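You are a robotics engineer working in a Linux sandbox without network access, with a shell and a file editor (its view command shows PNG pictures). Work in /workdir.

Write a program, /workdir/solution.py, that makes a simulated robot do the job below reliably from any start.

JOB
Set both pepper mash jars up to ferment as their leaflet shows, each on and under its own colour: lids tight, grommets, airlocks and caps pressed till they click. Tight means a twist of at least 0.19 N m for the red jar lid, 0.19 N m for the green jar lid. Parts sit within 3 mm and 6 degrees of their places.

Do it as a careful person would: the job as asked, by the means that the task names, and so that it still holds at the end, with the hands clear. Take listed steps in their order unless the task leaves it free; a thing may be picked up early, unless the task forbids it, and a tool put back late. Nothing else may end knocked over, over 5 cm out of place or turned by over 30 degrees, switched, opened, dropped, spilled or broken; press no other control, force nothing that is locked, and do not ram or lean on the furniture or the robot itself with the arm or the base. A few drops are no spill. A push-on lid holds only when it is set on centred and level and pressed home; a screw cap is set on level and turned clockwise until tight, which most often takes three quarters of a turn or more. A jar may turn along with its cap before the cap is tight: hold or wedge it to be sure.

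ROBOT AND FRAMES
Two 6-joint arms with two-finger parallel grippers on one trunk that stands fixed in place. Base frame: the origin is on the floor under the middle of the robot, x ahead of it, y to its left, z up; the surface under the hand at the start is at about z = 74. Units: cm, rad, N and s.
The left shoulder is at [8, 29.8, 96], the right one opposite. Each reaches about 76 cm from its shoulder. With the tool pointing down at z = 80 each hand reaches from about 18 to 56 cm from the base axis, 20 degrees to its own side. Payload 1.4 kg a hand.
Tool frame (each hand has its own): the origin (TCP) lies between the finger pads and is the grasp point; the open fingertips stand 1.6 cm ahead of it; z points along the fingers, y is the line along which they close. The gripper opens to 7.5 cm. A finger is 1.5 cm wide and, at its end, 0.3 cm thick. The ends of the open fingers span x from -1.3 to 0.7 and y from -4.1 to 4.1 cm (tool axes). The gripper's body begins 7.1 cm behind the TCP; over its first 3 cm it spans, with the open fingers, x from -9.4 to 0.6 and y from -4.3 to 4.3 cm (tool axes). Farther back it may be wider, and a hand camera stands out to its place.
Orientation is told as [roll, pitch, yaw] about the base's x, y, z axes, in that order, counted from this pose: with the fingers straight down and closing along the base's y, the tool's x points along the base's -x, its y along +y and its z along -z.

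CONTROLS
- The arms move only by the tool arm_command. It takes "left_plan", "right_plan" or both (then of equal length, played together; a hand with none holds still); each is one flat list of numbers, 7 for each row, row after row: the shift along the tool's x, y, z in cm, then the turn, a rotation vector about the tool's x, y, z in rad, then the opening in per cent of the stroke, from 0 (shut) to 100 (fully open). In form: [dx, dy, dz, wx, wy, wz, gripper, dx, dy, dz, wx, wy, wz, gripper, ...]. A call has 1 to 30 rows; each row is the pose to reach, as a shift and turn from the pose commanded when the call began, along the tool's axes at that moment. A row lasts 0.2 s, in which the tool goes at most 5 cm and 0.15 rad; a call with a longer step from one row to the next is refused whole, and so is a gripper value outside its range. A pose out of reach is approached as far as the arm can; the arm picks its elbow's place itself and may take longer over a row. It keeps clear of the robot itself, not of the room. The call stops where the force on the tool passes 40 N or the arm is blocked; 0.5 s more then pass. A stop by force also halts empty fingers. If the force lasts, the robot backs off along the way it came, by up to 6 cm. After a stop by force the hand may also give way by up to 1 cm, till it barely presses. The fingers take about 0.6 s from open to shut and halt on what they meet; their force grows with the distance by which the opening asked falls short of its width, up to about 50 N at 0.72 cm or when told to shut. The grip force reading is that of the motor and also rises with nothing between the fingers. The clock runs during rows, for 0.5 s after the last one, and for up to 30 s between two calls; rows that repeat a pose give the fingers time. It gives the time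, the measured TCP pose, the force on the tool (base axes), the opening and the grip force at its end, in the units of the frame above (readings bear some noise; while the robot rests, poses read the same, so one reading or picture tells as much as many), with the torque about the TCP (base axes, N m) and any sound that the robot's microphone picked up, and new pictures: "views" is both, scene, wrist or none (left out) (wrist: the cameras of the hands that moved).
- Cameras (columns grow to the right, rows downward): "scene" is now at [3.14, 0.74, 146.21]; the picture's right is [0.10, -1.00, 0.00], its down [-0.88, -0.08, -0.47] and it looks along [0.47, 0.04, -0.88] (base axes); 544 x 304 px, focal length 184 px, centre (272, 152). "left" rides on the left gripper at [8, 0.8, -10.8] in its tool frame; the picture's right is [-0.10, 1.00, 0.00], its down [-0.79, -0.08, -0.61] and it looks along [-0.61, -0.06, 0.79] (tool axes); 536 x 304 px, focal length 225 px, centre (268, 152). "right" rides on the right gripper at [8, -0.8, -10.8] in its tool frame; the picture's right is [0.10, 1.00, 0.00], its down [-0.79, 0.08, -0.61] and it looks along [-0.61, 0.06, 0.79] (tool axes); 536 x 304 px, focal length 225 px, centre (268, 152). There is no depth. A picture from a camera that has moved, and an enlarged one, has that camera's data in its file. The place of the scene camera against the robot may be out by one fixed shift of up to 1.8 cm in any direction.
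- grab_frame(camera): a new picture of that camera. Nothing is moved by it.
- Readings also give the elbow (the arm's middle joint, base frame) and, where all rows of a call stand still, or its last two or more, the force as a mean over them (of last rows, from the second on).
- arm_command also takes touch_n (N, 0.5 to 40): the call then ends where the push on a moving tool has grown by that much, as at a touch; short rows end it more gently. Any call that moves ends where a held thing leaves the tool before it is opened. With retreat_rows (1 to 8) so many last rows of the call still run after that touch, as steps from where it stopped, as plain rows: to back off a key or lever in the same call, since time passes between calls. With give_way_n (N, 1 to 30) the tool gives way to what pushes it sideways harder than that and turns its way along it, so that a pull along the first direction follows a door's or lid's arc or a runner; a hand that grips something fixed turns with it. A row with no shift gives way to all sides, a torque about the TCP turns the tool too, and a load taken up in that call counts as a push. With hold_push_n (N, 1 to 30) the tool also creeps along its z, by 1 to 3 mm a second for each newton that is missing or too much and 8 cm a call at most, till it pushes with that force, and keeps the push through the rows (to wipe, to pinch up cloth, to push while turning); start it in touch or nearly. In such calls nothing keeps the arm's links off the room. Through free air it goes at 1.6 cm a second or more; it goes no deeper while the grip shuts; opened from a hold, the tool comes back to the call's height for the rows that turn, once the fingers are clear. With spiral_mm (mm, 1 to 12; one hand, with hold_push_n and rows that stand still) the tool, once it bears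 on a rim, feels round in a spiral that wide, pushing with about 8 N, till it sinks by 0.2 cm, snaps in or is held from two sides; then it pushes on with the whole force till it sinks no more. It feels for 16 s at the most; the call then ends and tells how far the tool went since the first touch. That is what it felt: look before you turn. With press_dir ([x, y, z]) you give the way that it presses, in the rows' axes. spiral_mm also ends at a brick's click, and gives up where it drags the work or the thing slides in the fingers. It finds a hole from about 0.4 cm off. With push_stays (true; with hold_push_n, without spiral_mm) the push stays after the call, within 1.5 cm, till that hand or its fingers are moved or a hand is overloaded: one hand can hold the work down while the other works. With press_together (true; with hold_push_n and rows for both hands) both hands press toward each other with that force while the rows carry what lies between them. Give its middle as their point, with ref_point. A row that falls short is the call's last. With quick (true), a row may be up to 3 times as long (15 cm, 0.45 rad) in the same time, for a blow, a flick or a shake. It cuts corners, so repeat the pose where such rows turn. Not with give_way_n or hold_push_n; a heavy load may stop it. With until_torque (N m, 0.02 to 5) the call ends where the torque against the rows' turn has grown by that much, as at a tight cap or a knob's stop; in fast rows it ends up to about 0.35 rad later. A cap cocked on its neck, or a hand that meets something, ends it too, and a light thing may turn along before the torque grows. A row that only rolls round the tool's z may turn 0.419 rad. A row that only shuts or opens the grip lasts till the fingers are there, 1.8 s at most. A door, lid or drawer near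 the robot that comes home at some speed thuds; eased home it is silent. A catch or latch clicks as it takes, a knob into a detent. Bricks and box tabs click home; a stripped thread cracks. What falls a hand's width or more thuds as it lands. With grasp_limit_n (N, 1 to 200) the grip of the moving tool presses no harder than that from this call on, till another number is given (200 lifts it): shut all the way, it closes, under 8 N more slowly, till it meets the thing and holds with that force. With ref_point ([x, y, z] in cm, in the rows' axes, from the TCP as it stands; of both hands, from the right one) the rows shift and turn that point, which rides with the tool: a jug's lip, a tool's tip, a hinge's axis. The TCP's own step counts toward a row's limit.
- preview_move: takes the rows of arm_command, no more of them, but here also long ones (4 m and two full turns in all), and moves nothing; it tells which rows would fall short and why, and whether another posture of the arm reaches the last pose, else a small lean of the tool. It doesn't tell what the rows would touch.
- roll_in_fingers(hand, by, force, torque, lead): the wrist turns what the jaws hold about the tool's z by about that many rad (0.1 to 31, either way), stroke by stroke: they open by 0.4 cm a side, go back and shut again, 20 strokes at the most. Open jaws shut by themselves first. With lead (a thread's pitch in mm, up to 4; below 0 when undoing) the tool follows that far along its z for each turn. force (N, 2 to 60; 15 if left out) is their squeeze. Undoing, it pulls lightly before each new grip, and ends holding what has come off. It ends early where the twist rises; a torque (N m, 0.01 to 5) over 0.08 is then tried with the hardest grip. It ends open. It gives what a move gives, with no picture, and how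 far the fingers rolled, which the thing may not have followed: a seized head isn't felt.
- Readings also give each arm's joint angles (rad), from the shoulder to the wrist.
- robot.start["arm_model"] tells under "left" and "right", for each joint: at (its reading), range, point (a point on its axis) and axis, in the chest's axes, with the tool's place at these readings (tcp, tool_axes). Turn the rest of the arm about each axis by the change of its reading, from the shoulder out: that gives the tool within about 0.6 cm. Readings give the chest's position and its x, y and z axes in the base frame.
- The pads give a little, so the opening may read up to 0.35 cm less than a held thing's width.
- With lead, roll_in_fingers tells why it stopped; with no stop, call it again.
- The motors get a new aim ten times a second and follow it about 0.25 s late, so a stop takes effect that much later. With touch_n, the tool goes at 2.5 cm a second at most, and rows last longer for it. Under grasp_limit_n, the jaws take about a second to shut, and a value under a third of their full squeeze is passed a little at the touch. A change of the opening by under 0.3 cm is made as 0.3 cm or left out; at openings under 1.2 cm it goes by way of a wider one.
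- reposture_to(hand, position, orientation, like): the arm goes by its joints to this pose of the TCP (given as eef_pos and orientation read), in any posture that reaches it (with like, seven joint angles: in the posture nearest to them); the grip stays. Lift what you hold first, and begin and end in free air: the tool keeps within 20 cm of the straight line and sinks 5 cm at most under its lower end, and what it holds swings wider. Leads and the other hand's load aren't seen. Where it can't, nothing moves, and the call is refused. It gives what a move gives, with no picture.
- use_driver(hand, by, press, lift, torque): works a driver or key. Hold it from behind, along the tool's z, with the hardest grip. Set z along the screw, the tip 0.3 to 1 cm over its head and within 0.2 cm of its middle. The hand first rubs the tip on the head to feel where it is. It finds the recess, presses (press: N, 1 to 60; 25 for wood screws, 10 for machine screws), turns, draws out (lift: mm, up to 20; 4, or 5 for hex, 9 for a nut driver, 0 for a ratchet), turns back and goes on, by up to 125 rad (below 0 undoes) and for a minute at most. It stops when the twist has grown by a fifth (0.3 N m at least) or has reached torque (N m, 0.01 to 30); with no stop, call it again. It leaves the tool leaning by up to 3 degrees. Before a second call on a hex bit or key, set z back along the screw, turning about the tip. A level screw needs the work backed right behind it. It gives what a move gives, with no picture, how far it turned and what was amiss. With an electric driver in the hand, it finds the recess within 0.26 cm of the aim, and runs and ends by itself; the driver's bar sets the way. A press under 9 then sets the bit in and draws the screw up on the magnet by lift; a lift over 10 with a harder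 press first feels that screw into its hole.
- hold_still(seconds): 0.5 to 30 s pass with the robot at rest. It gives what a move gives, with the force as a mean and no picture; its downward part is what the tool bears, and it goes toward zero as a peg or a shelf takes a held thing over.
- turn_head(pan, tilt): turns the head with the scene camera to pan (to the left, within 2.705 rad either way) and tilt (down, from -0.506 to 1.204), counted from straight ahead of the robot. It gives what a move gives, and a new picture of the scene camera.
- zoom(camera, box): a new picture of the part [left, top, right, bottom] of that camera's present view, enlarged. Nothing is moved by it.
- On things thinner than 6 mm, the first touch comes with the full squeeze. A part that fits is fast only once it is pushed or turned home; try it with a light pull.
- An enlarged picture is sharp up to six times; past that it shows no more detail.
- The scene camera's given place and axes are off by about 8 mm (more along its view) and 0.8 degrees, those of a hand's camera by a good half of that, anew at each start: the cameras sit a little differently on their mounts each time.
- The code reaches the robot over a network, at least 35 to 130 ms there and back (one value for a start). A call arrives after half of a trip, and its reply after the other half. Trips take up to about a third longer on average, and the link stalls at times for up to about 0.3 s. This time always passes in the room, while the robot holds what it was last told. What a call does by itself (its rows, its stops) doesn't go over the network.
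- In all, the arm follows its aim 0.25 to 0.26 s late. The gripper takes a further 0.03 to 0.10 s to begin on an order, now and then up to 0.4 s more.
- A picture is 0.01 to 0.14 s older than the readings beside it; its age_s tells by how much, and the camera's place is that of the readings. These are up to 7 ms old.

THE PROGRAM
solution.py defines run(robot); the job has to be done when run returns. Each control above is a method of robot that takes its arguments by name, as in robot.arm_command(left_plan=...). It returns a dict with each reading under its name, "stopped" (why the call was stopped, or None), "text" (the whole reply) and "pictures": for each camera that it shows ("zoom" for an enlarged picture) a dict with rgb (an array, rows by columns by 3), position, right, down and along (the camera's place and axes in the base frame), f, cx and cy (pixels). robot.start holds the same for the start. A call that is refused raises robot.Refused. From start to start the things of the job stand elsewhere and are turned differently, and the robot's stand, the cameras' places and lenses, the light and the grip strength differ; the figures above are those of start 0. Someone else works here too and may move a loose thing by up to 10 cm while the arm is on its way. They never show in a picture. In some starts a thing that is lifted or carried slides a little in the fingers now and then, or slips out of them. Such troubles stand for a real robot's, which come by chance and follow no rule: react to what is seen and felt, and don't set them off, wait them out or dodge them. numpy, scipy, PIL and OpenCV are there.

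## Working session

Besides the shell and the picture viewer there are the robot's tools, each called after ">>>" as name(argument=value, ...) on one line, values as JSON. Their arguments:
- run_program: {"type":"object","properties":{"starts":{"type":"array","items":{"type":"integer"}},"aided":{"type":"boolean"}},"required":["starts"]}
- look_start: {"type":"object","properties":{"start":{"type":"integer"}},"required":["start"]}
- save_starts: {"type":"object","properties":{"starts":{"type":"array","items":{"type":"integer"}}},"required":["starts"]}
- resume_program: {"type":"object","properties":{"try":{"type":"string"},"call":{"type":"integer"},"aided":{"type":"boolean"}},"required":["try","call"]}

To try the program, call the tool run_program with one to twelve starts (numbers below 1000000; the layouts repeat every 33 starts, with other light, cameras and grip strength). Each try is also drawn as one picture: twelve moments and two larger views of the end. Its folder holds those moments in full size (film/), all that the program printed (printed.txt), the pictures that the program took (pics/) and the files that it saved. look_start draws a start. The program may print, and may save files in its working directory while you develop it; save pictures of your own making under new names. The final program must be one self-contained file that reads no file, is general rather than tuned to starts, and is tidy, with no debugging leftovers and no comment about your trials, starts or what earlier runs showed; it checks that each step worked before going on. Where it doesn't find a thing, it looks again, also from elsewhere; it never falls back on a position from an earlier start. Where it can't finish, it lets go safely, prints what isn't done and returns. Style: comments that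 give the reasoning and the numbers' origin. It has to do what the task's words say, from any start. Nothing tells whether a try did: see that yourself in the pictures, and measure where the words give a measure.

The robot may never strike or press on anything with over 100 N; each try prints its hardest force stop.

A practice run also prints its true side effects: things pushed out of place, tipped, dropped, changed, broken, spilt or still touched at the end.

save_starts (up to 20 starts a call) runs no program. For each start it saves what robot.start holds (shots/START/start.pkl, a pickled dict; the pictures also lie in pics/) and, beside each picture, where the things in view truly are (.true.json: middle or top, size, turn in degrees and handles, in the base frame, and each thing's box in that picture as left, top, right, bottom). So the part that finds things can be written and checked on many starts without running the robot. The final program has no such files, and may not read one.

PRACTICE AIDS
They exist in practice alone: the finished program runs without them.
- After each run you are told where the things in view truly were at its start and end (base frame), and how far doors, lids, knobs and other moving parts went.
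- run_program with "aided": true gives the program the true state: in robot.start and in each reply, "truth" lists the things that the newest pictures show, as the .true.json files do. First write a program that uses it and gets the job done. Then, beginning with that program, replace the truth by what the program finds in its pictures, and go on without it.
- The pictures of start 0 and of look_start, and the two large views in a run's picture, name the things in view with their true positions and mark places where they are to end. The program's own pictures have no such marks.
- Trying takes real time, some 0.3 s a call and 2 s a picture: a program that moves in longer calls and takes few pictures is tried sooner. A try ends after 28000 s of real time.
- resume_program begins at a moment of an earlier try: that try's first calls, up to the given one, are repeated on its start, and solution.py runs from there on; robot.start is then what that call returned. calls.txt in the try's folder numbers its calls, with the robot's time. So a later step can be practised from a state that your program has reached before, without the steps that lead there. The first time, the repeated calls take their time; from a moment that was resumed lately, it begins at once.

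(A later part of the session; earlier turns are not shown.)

```bash
cd /workdir && ls && wc -l src/*.py tmp/*.py
```

```text
base0.py
bp.py
dev.py
ex.sh
kin.py
kin0.py
lay.py
mk.sh
mock.py
mont.py
old
ov.py
pics
plot.py
py
rect.py
runs
shots
solution.py
src
start0
tmp
    11 src/a_head.py
   142 src/b_kin.py
   110 src/c_shapes.py
   123 src/d_belief.py
   262 src/e_vision.py
   137 src/f_survey.py
   213 src/g_hand.py
   201 src/h_bench.py
   130 src/i_grips.py
    94 src/j_job.py
   194 src/k_fit.py
    61 tmp/ba.py
   622 tmp/calib_prog.py
    17 tmp/col.py
    22 tmp/db.py
    94 tmp/devtools.py
    29 tmp/e1.py
    56 tmp/e2.py
    56 tmp/e3.py
    69 tmp/e4.py
    38 tmp/e5.py
    41 tmp/em.py
    38 tmp/em2.py
    41 tmp/f1.py
    33 tmp/fcal.py
    26 tmp/fing.py
    13 tmp/finger.py
     2 tmp/head.py
    19 tmp/k.py
    10 tmp/ld.py
    15 tmp/loc_all.py
    10 tmp/mkmaps.py
    14 tmp/mos.py
     8 tmp/mv.py
    16 tmp/nz.py
    23 tmp/pl.py
    12 tmp/plate.py
    19 tmp/room.py
    14 tmp/scenes.py
    29 tmp/shapes_p.py
    32 tmp/simple.py
    22 tmp/stiff.py
    28 tmp/stiff2.py
    16 tmp/sv.py
    15 tmp/t1.py
    11 tmp/t2.py
    18 tmp/t3.py
     8 tmp/t4.py
    23 tmp/t5.py
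     3 tmp/x.py
  3240 total
```

```bash
cd /workdir && cat src/a_head.py src/b_kin.py src/c_shapes.py src/d_belief.py
```

```text
"""Sets both pepper mash jars up to ferment, in the order of their leaflet.

The scene camera finds the parts. From then on one Kalman filter keeps the poses of all
parts, the cameras' mounts and the errors of the arms' joints, and every picture of a hand
camera corrects it by the edges of the parts' known shapes. Each part is picked up with a
lean of the hand that also reaches its place, or else is first put down nearer.
"""
import cv2
import numpy as np
from scipy.spatial.distance import cdist
from scipy.spatial.transform import Rotation


# ---------------------------------------------------------------------------
# Rigid poses and the arm's kinematics (cm, rad; poses are 4 x 4 matrices)
# ---------------------------------------------------------------------------

SIDE = {"left": 1, "right": -1}
TOOL_DOWN = np.diag([-1.0, 1.0, -1.0])  # the tool's axes at orientation [0, 0, 0]
UP = np.array([0.0, 0.0, 1.0])

# Link lengths and joint ranges, from robot.start["arm_model"]. The third of the
# seven joints that are read is a dummy and is left out everywhere.
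YAW_AXIS = np.array([6.0, 30.0, 96.0])
SHOULDER_OUT, UPPER_ARM, FOREARM, ELBOW_STRAIGHT = 2.0, 26.41, 25.22, 0.24
WRIST_LINK, HAND_LENGTH, HAND_CRANK = 7.40, 16.63, 4.40
JOINT_LOW = np.array([-2.58, -1.53, ELBOW_STRAIGHT, -1.536, 0.035, -2.06])
JOINT_HIGH = np.array([3.01, 2.05, 3.05, 1.536, 3.10, 2.06])


def turn(axis, angle):
    """Rotation matrices about x, y or z (axis 0, 1, 2); angle may be an array."""
    angle = np.asarray(angle, float)
    i, j = (axis + 1) % 3, (axis + 2) % 3
    R = np.zeros(angle.shape + (3, 3))
    R[..., axis, axis] = 1.0
    R[..., i, i] = R[..., j, j] = np.cos(angle)
    R[..., j, i] = np.sin(angle)
    R[..., i, j] = -np.sin(angle)
    return R


def frame(R=np.eye(3), p=(0.0, 0.0, 0.0)):
    R, p = np.asarray(R, float), np.asarray(p, float)
    M = np.zeros(np.broadcast_shapes(R.shape[:-2], p.shape[:-1]) + (4, 4))
    M[..., :3, :3], M[..., :3, 3], M[..., 3, 3] = R, p, 1.0
    return M


def shift(x=0.0, y=0.0, z=0.0):
    return frame(p=(x, y, z))


def inverse(M):
    Rt = np.swapaxes(M[..., :3, :3], -1, -2)
    return frame(Rt, -(Rt @ M[..., :3, 3:])[..., 0])


def carry(M, points):
    """Points given in the frame M, in M's parent frame."""
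    return np.asarray(points, float) @ np.swapaxes(M[..., :3, :3], -1, -2) + (
        M[..., None, :3, 3] if M.ndim > 2 else M[:3, 3])


def rotvec(R):
    return Rotation.from_matrix(R).as_rotvec()


def rotmat(vector):
    return Rotation.from_rotvec(vector).as_matrix()


def unit(v):
    return v / np.maximum(np.linalg.norm(v, axis=-1, keepdims=True), 1e-9)


def wrap(angle, period=2 * np.pi):
    return (angle + period / 2) % period - period / 2


def tool_pose(point, heading=0.0, lean=0.0):
    """The fingers point down and, by lean, towards the heading; they close level."""
    return frame(turn(2, heading) @ turn(1, -np.asarray(lean, float)) @ TOOL_DOWN, point)


def between(A, B, share):
    """Poses on the straight way from A to B."""
    share = np.asarray(share, float)[:, None]
    return frame(A[:3, :3] @ rotmat(share * rotvec(A[:3, :3].T @ B[:3, :3])),
                 A[:3, 3] + share * (B[:3, 3] - A[:3, 3]))


def links(q, side):
    """Frames of upper arm, forearm, wrist link, roll motor and tool at joint angles q."""
    q = np.asarray(q, float)
    yaw = turn(2, -side * q[..., 0])
    upper = yaw @ turn(1, q[..., 1])
    fore = yaw @ turn(1, q[..., 1] + q[..., 2] - ELBOW_STRAIGHT)
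    wrist = yaw @ turn(1, q[..., 1] + q[..., 2] + q[..., 3])
    motor = wrist @ turn(0, -side * (q[..., 4] - np.pi / 2))
    tool = motor @ turn(2, -side * q[..., 5])
    p0 = YAW_AXIS * [1, side, 1] + SHOULDER_OUT * yaw[..., 0]
    p1 = p0 + UPPER_ARM * upper[..., 2]
    p2 = p1 + FOREARM * fore[..., 2]
    p3 = p2 + WRIST_LINK * wrist[..., 2]
    p4 = p3 + HAND_CRANK * tool[..., 0] + HAND_LENGTH * tool[..., 2]
    return [frame(*f) for f in ((upper, p0), (fore, p1), (wrist, p2), (motor, p3), (tool, p4))]


def forward(q, side):
    return links(q, side)[-1]


def solve(M, side):
    """Joint angles (elbow up) for tool poses M, and how far they keep from their limits.

    The margin is in rad; below zero the pose is out of reach.
    """
    R = M[..., :3, :3]
    v = M[..., :3, 3] - HAND_CRANK * R[..., 0] - HAND_LENGTH * R[..., 2] - YAW_AXIS * [1, side, 1]
    azimuth = np.arctan2(v[..., 1], v[..., 0])
    R = turn(2, -azimuth) @ R
    pitch = np.arctan2(R[..., 0, 2], R[..., 2, 2])
    pitch = wrap(pitch - 2.4) + 2.4
    sideways = -np.arcsin(np.clip(R[..., 1, 2], -1, 1))
    roll = np.arctan2(R[..., 1, 0], R[..., 1, 1])
    out = np.hypot(v[..., 0], v[..., 1]) - SHOULDER_OUT - WRIST_LINK * np.sin(pitch)
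    rise = v[..., 2] - WRIST_LINK * np.cos(pitch)
    cosine = (out ** 2 + rise ** 2 - UPPER_ARM ** 2 - FOREARM ** 2) / (2 * UPPER_ARM * FOREARM)
    bend = np.arccos(np.clip(cosine, -1, 1))
    shoulder = np.arctan2(out, rise) - np.arctan2(FOREARM * np.sin(bend), UPPER_ARM + FOREARM * np.cos(bend))
    elbow = bend + ELBOW_STRAIGHT
    q = np.stack([-side * azimuth, shoulder, elbow, pitch - shoulder - elbow,
                  np.pi / 2 - side * sideways, -side * roll], -1)
    margin = np.minimum(q - JOINT_LOW, JOINT_HIGH - q).min(-1)
    return q, np.where(cosine > 1, 1 - cosine, margin)


def jacobian(q, side):
    """Columns: the shift at the base's origin and the turn that each joint gives the tool."""
    upper, fore, wrist, motor, _ = links(q, side)
    axes = np.stack([np.broadcast_to(-side * UP, upper[..., :3, 1].shape), upper[..., :3, 1], fore[..., :3, 1],
                     wrist[..., :3, 1], -side * wrist[..., :3, 0], -side * motor[..., :3, 2]], -2)
    points = np.stack([np.broadcast_to(YAW_AXIS * [1, side, 1], upper[..., :3, 3].shape)]
                      + [link[..., :3, 3] for link in (upper, fore, wrist, motor, motor)], -2)
    return np.swapaxes(np.concatenate([np.cross(points, axes), axes], -1), -1, -2)


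def torques(q, side, point, force, moment=(0.0, 0.0, 0.0)):
    """Joint torques (N m) with which the tool exerts a force at one of its points, and a moment."""
    place = (forward(q, side) @ np.r_[point, 1.0])[..., :3]
    wrench = np.concatenate([np.broadcast_to(force, place.shape), np.cross(place, force) + 100 * np.asarray(moment)], -1)
    return (wrench[..., None, :] @ jacobian(q, side))[..., 0, :] / 100


# ---------------------------------------------------------------------------
# The shapes of the things. Sizes are in cm, measured in close-up pictures.
# A thing's own frame has its origin under its middle, and z points up as it is fitted.
# ---------------------------------------------------------------------------

TABLE_Z = 74.0


class Shape:
    """Edges that show in a picture, and the solids behind them.

    Edges are rings (radius, height), the outlines of barrels (radius, from, to), and lines
    (point, point). Solids are drums (radius, from, to) and boxes (low corner, high corner).
    Where a thing is of glass, only the boxes of its filling hide edges.
    """

    def __init__(self, rings=(), barrels=(), lines=(), drums=(), boxes=(), filling=None):
        self.rings, self.barrels, self.drums, self.boxes = rings, barrels, drums, boxes
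        self.opaque = (drums, boxes) if filling is None else ((), filling)
        self.lines = np.array(lines, float).reshape(-1, 2, 3)
        corners = [(s * r, s * r, z) for r, z0, z1 in drums for s, z in ((-1, z0), (1, z1))]
        corners += [corner for box in boxes for corner in box]
        self.low, self.high = np.min(corners, 0), np.max(corners, 0)
        self.middle = (self.low + self.high) / 2
        self.size = np.linalg.norm(self.high - self.low) / 2

    def distance(self, points):
        """How far points in the shape's frame lie outside it."""
        out, height = np.hypot(points[..., 0], points[..., 1]), points[..., 2]
        beyond = [np.stack([out - r, np.maximum(z0 - height, height - z1)], -1) for r, z0, z1 in self.drums]
        beyond += [np.maximum(low - points, points - high) for low, high in self.boxes]
        return np.min([np.linalg.norm(np.maximum(b, 0), axis=-1) + np.minimum(b.max(-1), 0) for b in beyond], 0)

    def skin(self):
        """Points round the ends of the solids, which stand for a carried thing."""
        around = np.arange(12) * np.pi / 6
        points = [(r * np.cos(a), r * np.sin(a), z) for r, z0, z1 in self.drums for z in (z0, z1) for a in around]
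        for low, high in self.boxes:
            points += list(lattice(low, high))
        return np.array(points)


def lattice(low, high):
    """27 points that fill a box."""
    return np.stack(np.meshgrid(*np.linspace(low, high, 3).T), -1).reshape(-1, 3)


def oblong(x, y, half_x, half_y, z, trim):
    """The four edges of a level rectangle, each shortened by trim at both ends."""
    a, b = half_x - trim, half_y - trim
    return ([((x - a, y + s * half_y, z), (x + a, y + s * half_y, z)) for s in (-1, 1)]
            + [((x + s * half_x, y - b, z), (x + s * half_x, y + b, z)) for s in (-1, 1)])


def block(x, y, half_x, half_y, z0, z1):
    return np.array([(x - half_x, y - half_y, z0), (x + half_x, y + half_y, z1)])


def finger_shape(side):
    """The outline of one finger as its hand's camera sees it; the pad lies in y = 0."""
    lines = np.array(FINGER_LINES) * [1, side, 1]
    return Shape(lines=lines, boxes=[block(0, side * 0.5, 2.0, 0.5, -3.5, 1.5)], filling=[])


FINGER_LINES = [((-0.67, 0, 1.2), (-1.82, 0, -0.1)), ((-2.15, 0, -0.7), (-3.85, 0, -3.4)),
                ((0.7, 0.23, 1.3), (0.9, 0.46, -0.9)), ((1.0, 0.47, -1.5), (1.25, 1.39, -4.4))]
POCKET_X, POCKET_Y, POCKET_FLOOR = 5.79, 0.57, 1.0
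LABEL_Y = -4.26

SHAPES = {
    "stand": Shape(
        lines=oblong(0, 0, 11.5, 5.56, POCKET_FLOOR, 0.3) + oblong(0, 0, 11.42, 5.48, 0, 0.3)
        + [edge for x in (-POCKET_X, POCKET_X) for edge in oblong(x, POCKET_Y, 3.68, 3.68, 3.13, 0.2)
           + oblong(x, POCKET_Y, 2.88, 2.88, 3.13, 0.2) + oblong(x, LABEL_Y, 3.45, 0.87, POCKET_FLOOR, 0.1)],
        boxes=[block(0, 0, 11.43, 5.49, 0, POCKET_FLOOR)]
        + [block(x, POCKET_Y, 3.68, 3.68, 0, 3.13) for x in (-POCKET_X, POCKET_X)]),
    "rack": Shape(
        lines=oblong(0, 0, 2.8, 2.8, 0.44, 0.2) + oblong(0, 0, 1.36, 1.36, 2.32, 0.1)
        + oblong(0, 0, 0.54, 0.54, 2.32, 0.05),
        boxes=[block(0, 0, 2.8, 2.8, 0, 0.44), block(0, 0, 1.36, 1.36, 0, 2.32)]),
    "jar": Shape(
        rings=[(2.42, 9.12), (2.1, 9.12)], barrels=[(2.42, 7.6, 9.1)],
        lines=oblong(0, 0, 2.55, 2.55, 5.7, 0.4) + oblong(0, 0, 2.55, 2.55, 0.43, 0.4)
        + [((x, y, 1.0), (x, y, 5.5)) for x in (-2.53, 2.53) for y in (-2.53, 2.53)],
        drums=[(2.42, 7.0, 9.15)], boxes=[block(0, 0, 2.8, 2.8, 0, 7.2)],
        filling=[block(0, 0, 2.53, 2.53, 0.43, 5.7)]),
    "weight": Shape(
        rings=[(1.91, 0), (1.91, 0.75), (0.72, 2.12)], barrels=[(1.91, 0, 0.75), (0.72, 0.9, 2.1)],
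        drums=[(1.91, 0, 0.77), (0.72, 0, 2.14)]),
    "lid": Shape(
        rings=[(2.8, 1.73), (0.72, 1.73), (2.78, 0)], barrels=[(2.78, 0, 1.73)], drums=[(2.78, 0, 1.73)]),
    "grommet": Shape(
        rings=[(1.19, 1.5), (0.54, 1.5), (1.19, 0.52), (0.71, 0)], barrels=[(1.19, 0.52, 1.5), (0.71, 0, 0.5)],
        drums=[(1.19, 0.52, 1.5), (0.71, 0, 0.6)]),
    "airlock": Shape(
        rings=[(1.69, 2.45), (1.63, 6.7), (0.45, 0.05), (0.83, 1.67)], barrels=[(1.61, 2.5, 6.6), (0.46, 0.1, 1.6)],
        drums=[(1.62, 2.45, 6.7), (0.45, 0, 2.0), (0.83, 1.67, 2.5), (1.3, 2.05, 2.5)]),
    "bell": Shape(
        rings=[(0.96, 2.94), (1.11, 2.78), (1.11, 0)], barrels=[(1.11, 0, 2.78)],
        drums=[(1.11, 0, 2.78), (0.96, 0, 2.94)]),
    "cap": Shape(
        rings=[(1.85, 1.54), (1.97, 0)], barrels=[(1.97, 0, 1.43)], drums=[(1.97, 0, 1.43), (1.85, 0, 1.54)]),
    "leaflet": Shape(
        lines=[((0, y, 0.5), (0, y, 30.0)) for y in (-21.0, 21.0)] + [((0, -20.5, 0), (0, 20.5, 0))],
        boxes=[block(0.3, 0, 0.3, 21.0, 0, 30.6)]),
    "left finger": finger_shape(1),
    "right finger": finger_shape(-1),
}


# ---------------------------------------------------------------------------
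# What is known of the poses, and how well
# ---------------------------------------------------------------------------

def spread(across_cm, up_cm, tilt_deg, yaw_deg):
    """How far a pose may be off: one standard deviation for each part of a nudge."""
    return np.r_[across_cm, across_cm, up_cm, np.radians([tilt_deg, tilt_deg, yaw_deg])]


def nudged(pose, step, pivot):
    """The pose shifted by step[:3] and turned by step[3:] about the pivot."""
    R = rotmat(step[3:])
    return frame(R, pivot + step[:3] - R @ pivot) @ pose


def offset_from(pose, prior, pivot):
    """The step of nudged() that leads from the prior to the pose; pivot is in their own frame."""
    return np.r_[carry(pose, pivot) - carry(prior, pivot), rotvec(pose[:3, :3] @ prior[:3, :3].T)]


def about(point):
    """Turns a nudge about the base's origin into the same nudge about the point."""
    matrix = np.eye(6)
    matrix[:3, 3:] = np.cross(point, np.eye(3))
    return matrix


class Belief:
    """An iterated Kalman filter. Its members hold their own values; it holds their covariance."""

    def __init__(self):
        self.covariance = np.zeros((0, 0))
        self.members = []

    def enrol(self, member, sigma):
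        size = len(self.covariance)
        member.block = slice(size, size + len(sigma))
        self.covariance = np.pad(self.covariance, (0, len(sigma)))
        self.members.append(member)
        self.loosen(member, sigma)

    def loosen(self, member, sigma, keep=1.0):
        """Adds doubt; keep is the share of the old error that lasts."""
        keep = np.broadcast_to(keep, len(sigma))
        self.covariance[member.block] *= keep[:, None]
        self.covariance[:, member.block] *= keep
        self.covariance[member.block, member.block] += np.diag(np.square(sigma))

    def absorb(self, rounds):
        """Takes in one measurement, which a generator makes anew after each step.

        A round gives the slopes of its residuals by the state, the residuals, their weights,
        and the size from which a residual is taken for a mistake.
        """
        size = len(self.covariance)
        moved, gain = np.zeros(size), np.eye(size)
        for slopes, found, weight, tolerance in rounds:
            step = np.zeros(size)
            for ease in (3.0, 1.5, 1.0, 1.0):
                miss = (found - slopes @ step) / (ease * tolerance)
                weighted = slopes * (weight / (1 + miss ** 2) ** 2)[:, None]
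                gain = np.eye(size) + self.covariance @ (weighted.T @ slopes)
                step = np.linalg.solve(gain, self.covariance @ (weighted.T @ found) - moved)
            moved += step
            for member in self.members:
                member.nudge(step[member.block])
        narrowed = np.linalg.solve(gain, self.covariance)
        self.covariance = (narrowed + narrowed.T) / 2


class Node:
    """A pose that rides on a parent: the table, another thing or a hand."""

    def __init__(self, belief, parent, pose, sigma, pivot=(0.0, 0.0, 0.0)):
        self.belief, self.parent, self.pivot = belief, parent, np.asarray(pivot, float)
        self.pose = pose
        belief.enrol(self, sigma)

    @property
    def pose(self):
        return self.parent.pose @ self.local if self.parent else self.local

    @pose.setter
    def pose(self, pose):
        self.local = inverse(self.parent.pose) @ pose if self.parent else pose

    def put(self, parent, pose, sigma):
        """Starts afresh on another parent; sigma is along the parent's axes."""
        self.parent = parent
        self.pose = pose
        self.belief.loosen(self, sigma, keep=0.0)

    def nudge(self, step):
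        if step.any():
            self.local = nudged(self.local, step, carry(self.local, self.pivot))

    def slopes(self):
        """The nudge about the base's origin that a step of the filter's state gives it."""
        slopes = self.parent.slopes() if self.parent else np.zeros((6, len(self.belief.covariance)))
        axes = self.parent.pose[:3, :3] if self.parent else np.eye(3)
        slopes[:, self.block] = about(-carry(self.pose, self.pivot)) @ np.kron(np.eye(2), axes)
        return slopes

    def doubt(self, other):
        """The standard deviation of its place against the other's, at its worst, in cm."""
        slopes = (about(carry(self.pose, self.pivot)) @ (self.slopes() - other.slopes()))[:3]
        return np.sqrt(max(np.linalg.eigvalsh(slopes @ self.belief.covariance @ slopes.T)[-1], 0.0))


class Thing(Node):
    def __init__(self, parent, kind, colour, pose, sigma):
        self.kind, self.colour, self.shape = kind, colour, SHAPES[kind]
        super().__init__(parent.belief, parent, pose, sigma, self.shape.middle)

    @property
    def name(self):
        return f"{self.colour} {self.kind}" if self.colour else self.kind

    @property
    def middle(self):
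        return carry(self.pose, self.pivot)
```

```bash
cd /workdir && cat src/g_hand.py
```

```text
# ---------------------------------------------------------------------------
# A hand: where it truly is, and how to move it in spite of its soft joints
# ---------------------------------------------------------------------------

# From the readings while stepping in free air and while pressing on the table: a joint is a
# spring (N m/rad) with friction (N m), which grows by a twelfth of the torque that it bears.
STIFFNESS = np.array([80.0, 80.0, 80.0, 10.0, 10.0, 10.0])
FRICTION, FRICTION_SHARE = np.array([0.28, 0.26, 0.28, 0.05, 0.055, 0.055]), 0.085
# From pictures of known things: the true angles differ from the read ones by fixed offsets,
# by a slack that changes with the posture, by backlash at the base and by give at the wrist.
OFFSET, SLACK = np.radians([1.0, 1.7, 1.7, 1.7, 1.7, 2.0]), np.radians([0.1, 0.08, 0.1, 0.14, 0.14, 0.14])
BACKLASH, WRIST_GIVE = 0.003, 0.005
FULL_GAP = 7.5
# Rough weights: the link (see links()), how many joints carry it, its middle, and newtons.
WEIGHTS = [(0, 2, (0, 0, 13), 14.0), (1, 3, (0, 0, 12), 10.0), (2, 4, (0, 0, 4), 7.0), (4, 6, (-4.4, 0, -10.5), 11.0)]

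# Slices through a finger: height along the tool, its two edges, and its thickness.
FINGER = np.array([(1.55, -0.3, 0.65, 0.3), (0.8, -1.1, 0.72, 0.42), (0.0, -1.9, 0.8, 0.5), (-1.0, -2.6, 0.9, 0.65),
                   (-2.0, -3.3, 1.0, 1.05), (-3.2, -4.1, 1.15, 1.5), (-4.6, -6.0, 1.3, 2.05), (-6.0, -8.5, 1.4, 2.5)])


def finger_points(gap, grow=0.0):
    """Points on both fingers in the tool's frame: finger, slice, point, coordinate."""
    return np.array([[[(x, s * (gap / 2 + y), z + grow) for x in (far - grow, (far + near) / 2, near + grow)
                       for y in (-grow, thick + grow)] for z, far, near, thick in FINGER] for s in (-1, 1)])


def own_weight(q, side):
    """The torques (N m) with which the joints hold the arm up."""
    frames, screws, total = links(q, side), jacobian(q, side), 0.0
    for link, joints, middle, weight in WEIGHTS:
        lever = np.cross((frames[link] @ np.r_[middle, 1.0])[..., :3], UP)
        total = total + weight * (np.arange(6) < joints) * (screws[..., 2, :] + (lever[..., None] * screws[..., 3:, :]).sum(-2)) / 100
    return total


class Overload(Exception):
    """The hand met something that it should not have met."""


class Hand:
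    def __init__(self, robot, belief, name):
        self.robot, self.belief, self.name, self.side = robot, belief, name, SIDE[name]
        self.error = np.zeros(12)  # offsets, then slack
        self.flank = 0.0  # the way the base joint last turned, -1 to 1
        self.lead = np.zeros(6)  # the part of the aims that is to overcome friction
        self.held, self.load, self.opening = None, 0.0, FULL_GAP
        self.sounds = ""
        self.take(robot.start)
        self.aim = self.read
        belief.enrol(self, np.r_[OFFSET, SLACK])
        self.picture = robot.start["pictures"][name]
        mount = inverse(self.read) @ camera_pose(self.picture)
        self.camera = Node(belief, self, self.pose @ mount, spread(0.45, 0.45, 0.4, 0.4))
        self.fingers = [Thing(self, kind, None, self.pose @ shift(y=side * FULL_GAP / 2), np.zeros(6))
                        for kind, side in (("left finger", 1), ("right finger", -1))]

    def take(self, reply):
        """The joint angles are read more finely than the tool's orientation."""
        self.gap = reply[self.name + "_finger_gap"]
        self.force, self.moment = np.array(reply[self.name + "_contact_force"]), np.array(reply[self.name + "_moment"])
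        self.read_angles = np.delete(reply[self.name + "_joint angles"], 2)
        self.read = forward(self.read_angles, self.side)
        self.nudge(np.zeros(12))

    def misreading(self, q, flank):
        """True less read joint angles."""
        sag = own_weight(q, self.side) * [0, 0, 0, -WRIST_GIVE, 0, 0]
        return self.error[:6] + self.error[6:] + sag - np.multiply.outer(flank, [BACKLASH, 0, 0, 0, 0, 0])

    def dead_band(self, q, effort=0.0):
        """How far each joint trails its aim."""
        return (FRICTION + FRICTION_SHARE * np.abs(own_weight(q, self.side) + effort)) / STIFFNESS

    def burden(self, q):
        return torques(q, self.side, carry(self.held.local, self.held.pivot), self.load * UP) if self.load else 0.0

    def nudge(self, step):
        self.error += step
        self.angles = self.read_angles + self.misreading(self.read_angles, self.flank)
        self.pose = forward(self.angles, self.side)
        self.screws = jacobian(self.angles, self.side)

    def slopes(self):
        slopes = np.zeros((6, len(self.belief.covariance)))
        slopes[:, self.block] = np.c_[self.screws, self.screws]
        return slopes

    def reach(self, poses):
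        """True joint angles for true poses, and how far the joints keep from their limits (rad)."""
        q, margin = solve(poses, self.side)
        read = q - self.error[:6]
        room = np.minimum(read - JOINT_LOW - [0, 0, 0.15, 0, 0, 0], JOINT_HIGH - read).min(-1)
        return q, np.where(q[..., 2] > ELBOW_STRAIGHT, room, margin - 0.2)

    def send(self, aims, **options):
        """Plays aims for the read joint angles, in as many rows as their steps need."""
        aims = np.clip(np.r_[[solve(self.aim, self.side)[0]], aims], JOINT_LOW + [0.01, 0.01, 0.08, 0.01, 0.01, 0.01], JOINT_HIGH - 0.01)
        poses = forward(aims, self.side)
        steps = inverse(poses[:-1]) @ poses[1:]
        counts = np.maximum(np.linalg.norm(steps[:, :3, 3], axis=1) / 4.6, np.linalg.norm(rotvec(steps[:, :3, :3]), axis=1) / 0.135)
        poses = forward(np.concatenate([np.linspace(a, b, int(count) + 2)[1:]
                                        for a, b, count in zip(aims, aims[1:], counts)]), self.side)
        for part in np.array_split(poses, -(-len(poses) // 30)):
            rows = inverse(self.aim) @ part
            rows = np.c_[rows[:, :3, 3], rotvec(rows[:, :3, :3]), np.full(len(part), 100 * self.opening / FULL_GAP)]
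            reply = self.robot.arm_command(**{self.name + "_plan": rows.ravel().tolist()}, **options)
            self.take(reply)
            self.sounds += str(reply.get("heard") or "")
            self.aim = self.read if reply["stopped"] else part[-1]
            if reply["stopped"]:
                raise Overload(reply["stopped"])
        return reply

    def move(self, aims, steps):
        """Plays the aims, and books what the steps of the joints do to their backlash and slack."""
        start = self.read_angles[0]
        try:
            self.send(aims)
        finally:
            for step in steps[:, 0] + (self.read_angles[0] - start - steps[:, 0].sum()) / len(steps):
                self.flank = np.clip(self.flank + step / BACKLASH, -1, 1)
            keep = 0.95 * np.exp(-np.abs(steps).sum(0).max() / 0.3)
            self.error[6:] *= keep
            self.belief.loosen(self, np.r_[np.full(6, 1e-4), SLACK * np.sqrt(1 - keep ** 2)], np.repeat([1.0, keep], 6))
            self.nudge(np.zeros(12))

    def follow(self, path, push=0.0, twist=0.0, at=(0.0, 0.0, 0.0)):
        """Goes through true joint angles, one set a row, leading each joint by its dead band.

        push (N, downwards, at a point of the tool) and twist (N m, clockwise) are what the hand
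        is to exert meanwhile. Just aiming lower would also push sideways, by half as much.
        """
        steps = np.diff(np.r_[[self.angles], path], axis=0)
        ways, flanks = [np.zeros(6)], [self.flank]
        for step in steps:
            ways.append(np.clip(ways[-1] + step / 0.002, -1, 1))
            flanks.append(np.clip(flanks[-1] + step[0] / 0.001, -1, 1))
        effort = torques(path, self.side, at, -np.multiply.outer(push, UP), -np.multiply.outer(twist, UP))
        effort += self.burden(path)
        leads = self.dead_band(path, effort) * ways[1:]
        self.lead = leads[-1]
        self.move(path - self.misreading(path, np.array(flanks[1:])) + leads + effort / STIFFNESS, steps)

    def jog(self, step, rows=2):
        """Moves some joints a little and rests the others in the middle of their dead bands.

        The aims go on from where they are, so that steady errors drop out after a few steps.
        """
        lead = 0.9 * np.sign(step) * self.dead_band(self.angles, self.burden(self.angles))
        aim = solve(self.aim, self.side)[0] + lead - self.lead
        self.lead = lead
        self.move(aim + np.outer(np.arange(1, rows + 1) / rows, step), step[None])

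    def glide(self, *poses, speed=8.0):
        """Goes straight through the poses at so many cm/s, easing off at the end."""
        path, start = [], self.pose
        for pose in poses:
            step = offset_from(pose, start, np.zeros(3))
            rows = int(np.ceil(max(np.linalg.norm(step[:3]), 15 * np.linalg.norm(step[3:])) / (0.2 * speed) + 0.01))
            share = np.arange(1, rows + 1) / rows
            if pose is poses[-1]:
                share = np.sin(np.arange(1, rows + 2) / (rows + 1) * np.pi / 2)
            path.append(between(start, pose, share))
            start = pose
        self.follow(solve(np.concatenate(path), self.side)[0])

    def shoulder_step(self, angles, point, height):
        """The step of the shoulder alone that takes a point of the tool to the height."""
        step = np.zeros(6)
        for _ in range(2):
            place = carry(forward(angles + step, self.side), point)
            step[1] += (height - place[2]) / (about(place) @ jacobian(angles + step, self.side))[2, 1]
        return step

    def take_aim(self, goal, point, over, within=0.04):
        """Hovers so that sink() will land a point of the tool where the goal has it.

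        A move of all joints scatters by a millimetre, since the big ones stick and slip. So
        the wrist makes the last corrections, and then only the shoulder moves.
        """
        height = carry(goal, point)[2]
        scale = np.r_[within, within, 0.01, np.radians([1.2, 1.2, 0.6])]
        for attempt in range(9):
            landing = self.angles + self.shoulder_step(self.angles, point, height)
            miss = offset_from(goal, forward(landing, self.side), point) / scale
            if max(np.hypot(*miss[:2]), *np.abs(miss[3:]) / (1 + attempt / 3)) < 1:
                return
            slopes = about(carry(goal, point)) @ jacobian(landing, self.side) / scale[:, None]
            step = np.linalg.lstsq(slopes, miss, rcond=None)[0]
            step[np.abs(step) < [0.012, 0, 0.012, 0, 0, 0]] = 0
            free = [1, 3, 4, 5]
            step[free] += np.linalg.lstsq(slopes[:, free], miss - slopes @ step, rcond=None)[0]
            step[np.abs(step) < [0, 9, 0, 0.0008, 0.0008, 0.003]] = 0
            if abs(carry(forward(self.angles + step, self.side), point)[2] - height - over) > 0.45 * over:
                step += self.shoulder_step(self.angles + step, point, height + over)
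            self.jog(step)

    def sink(self, point, height):
        self.jog(self.shoulder_step(self.angles, point, height), rows=4)

    def grip(self, opening, force=None):
        self.opening = float(np.clip(opening, 0, FULL_GAP))
        self.send(solve(self.aim, self.side)[0][None], **({"grasp_limit_n": force} if force else {}))

    def view(self, picture):
        """A view through this hand's camera, with the fingers and the gripper's body masked."""
        fingers = finger_points(self.gap, 0.08 + 2 * self.camera.doubt(self))
        covers = [finger[part].reshape(-1, 3) for finger in fingers for part in (slice(0, 4), slice(3, 8))]
        covers.append(np.stack(np.meshgrid((-10, 1.6), (-6.5, 6.5), (-6.2, -7.5)), -1).reshape(-1, 3))
        return View(picture, self.camera, [carry(self.pose, corners) for corners in covers])
```

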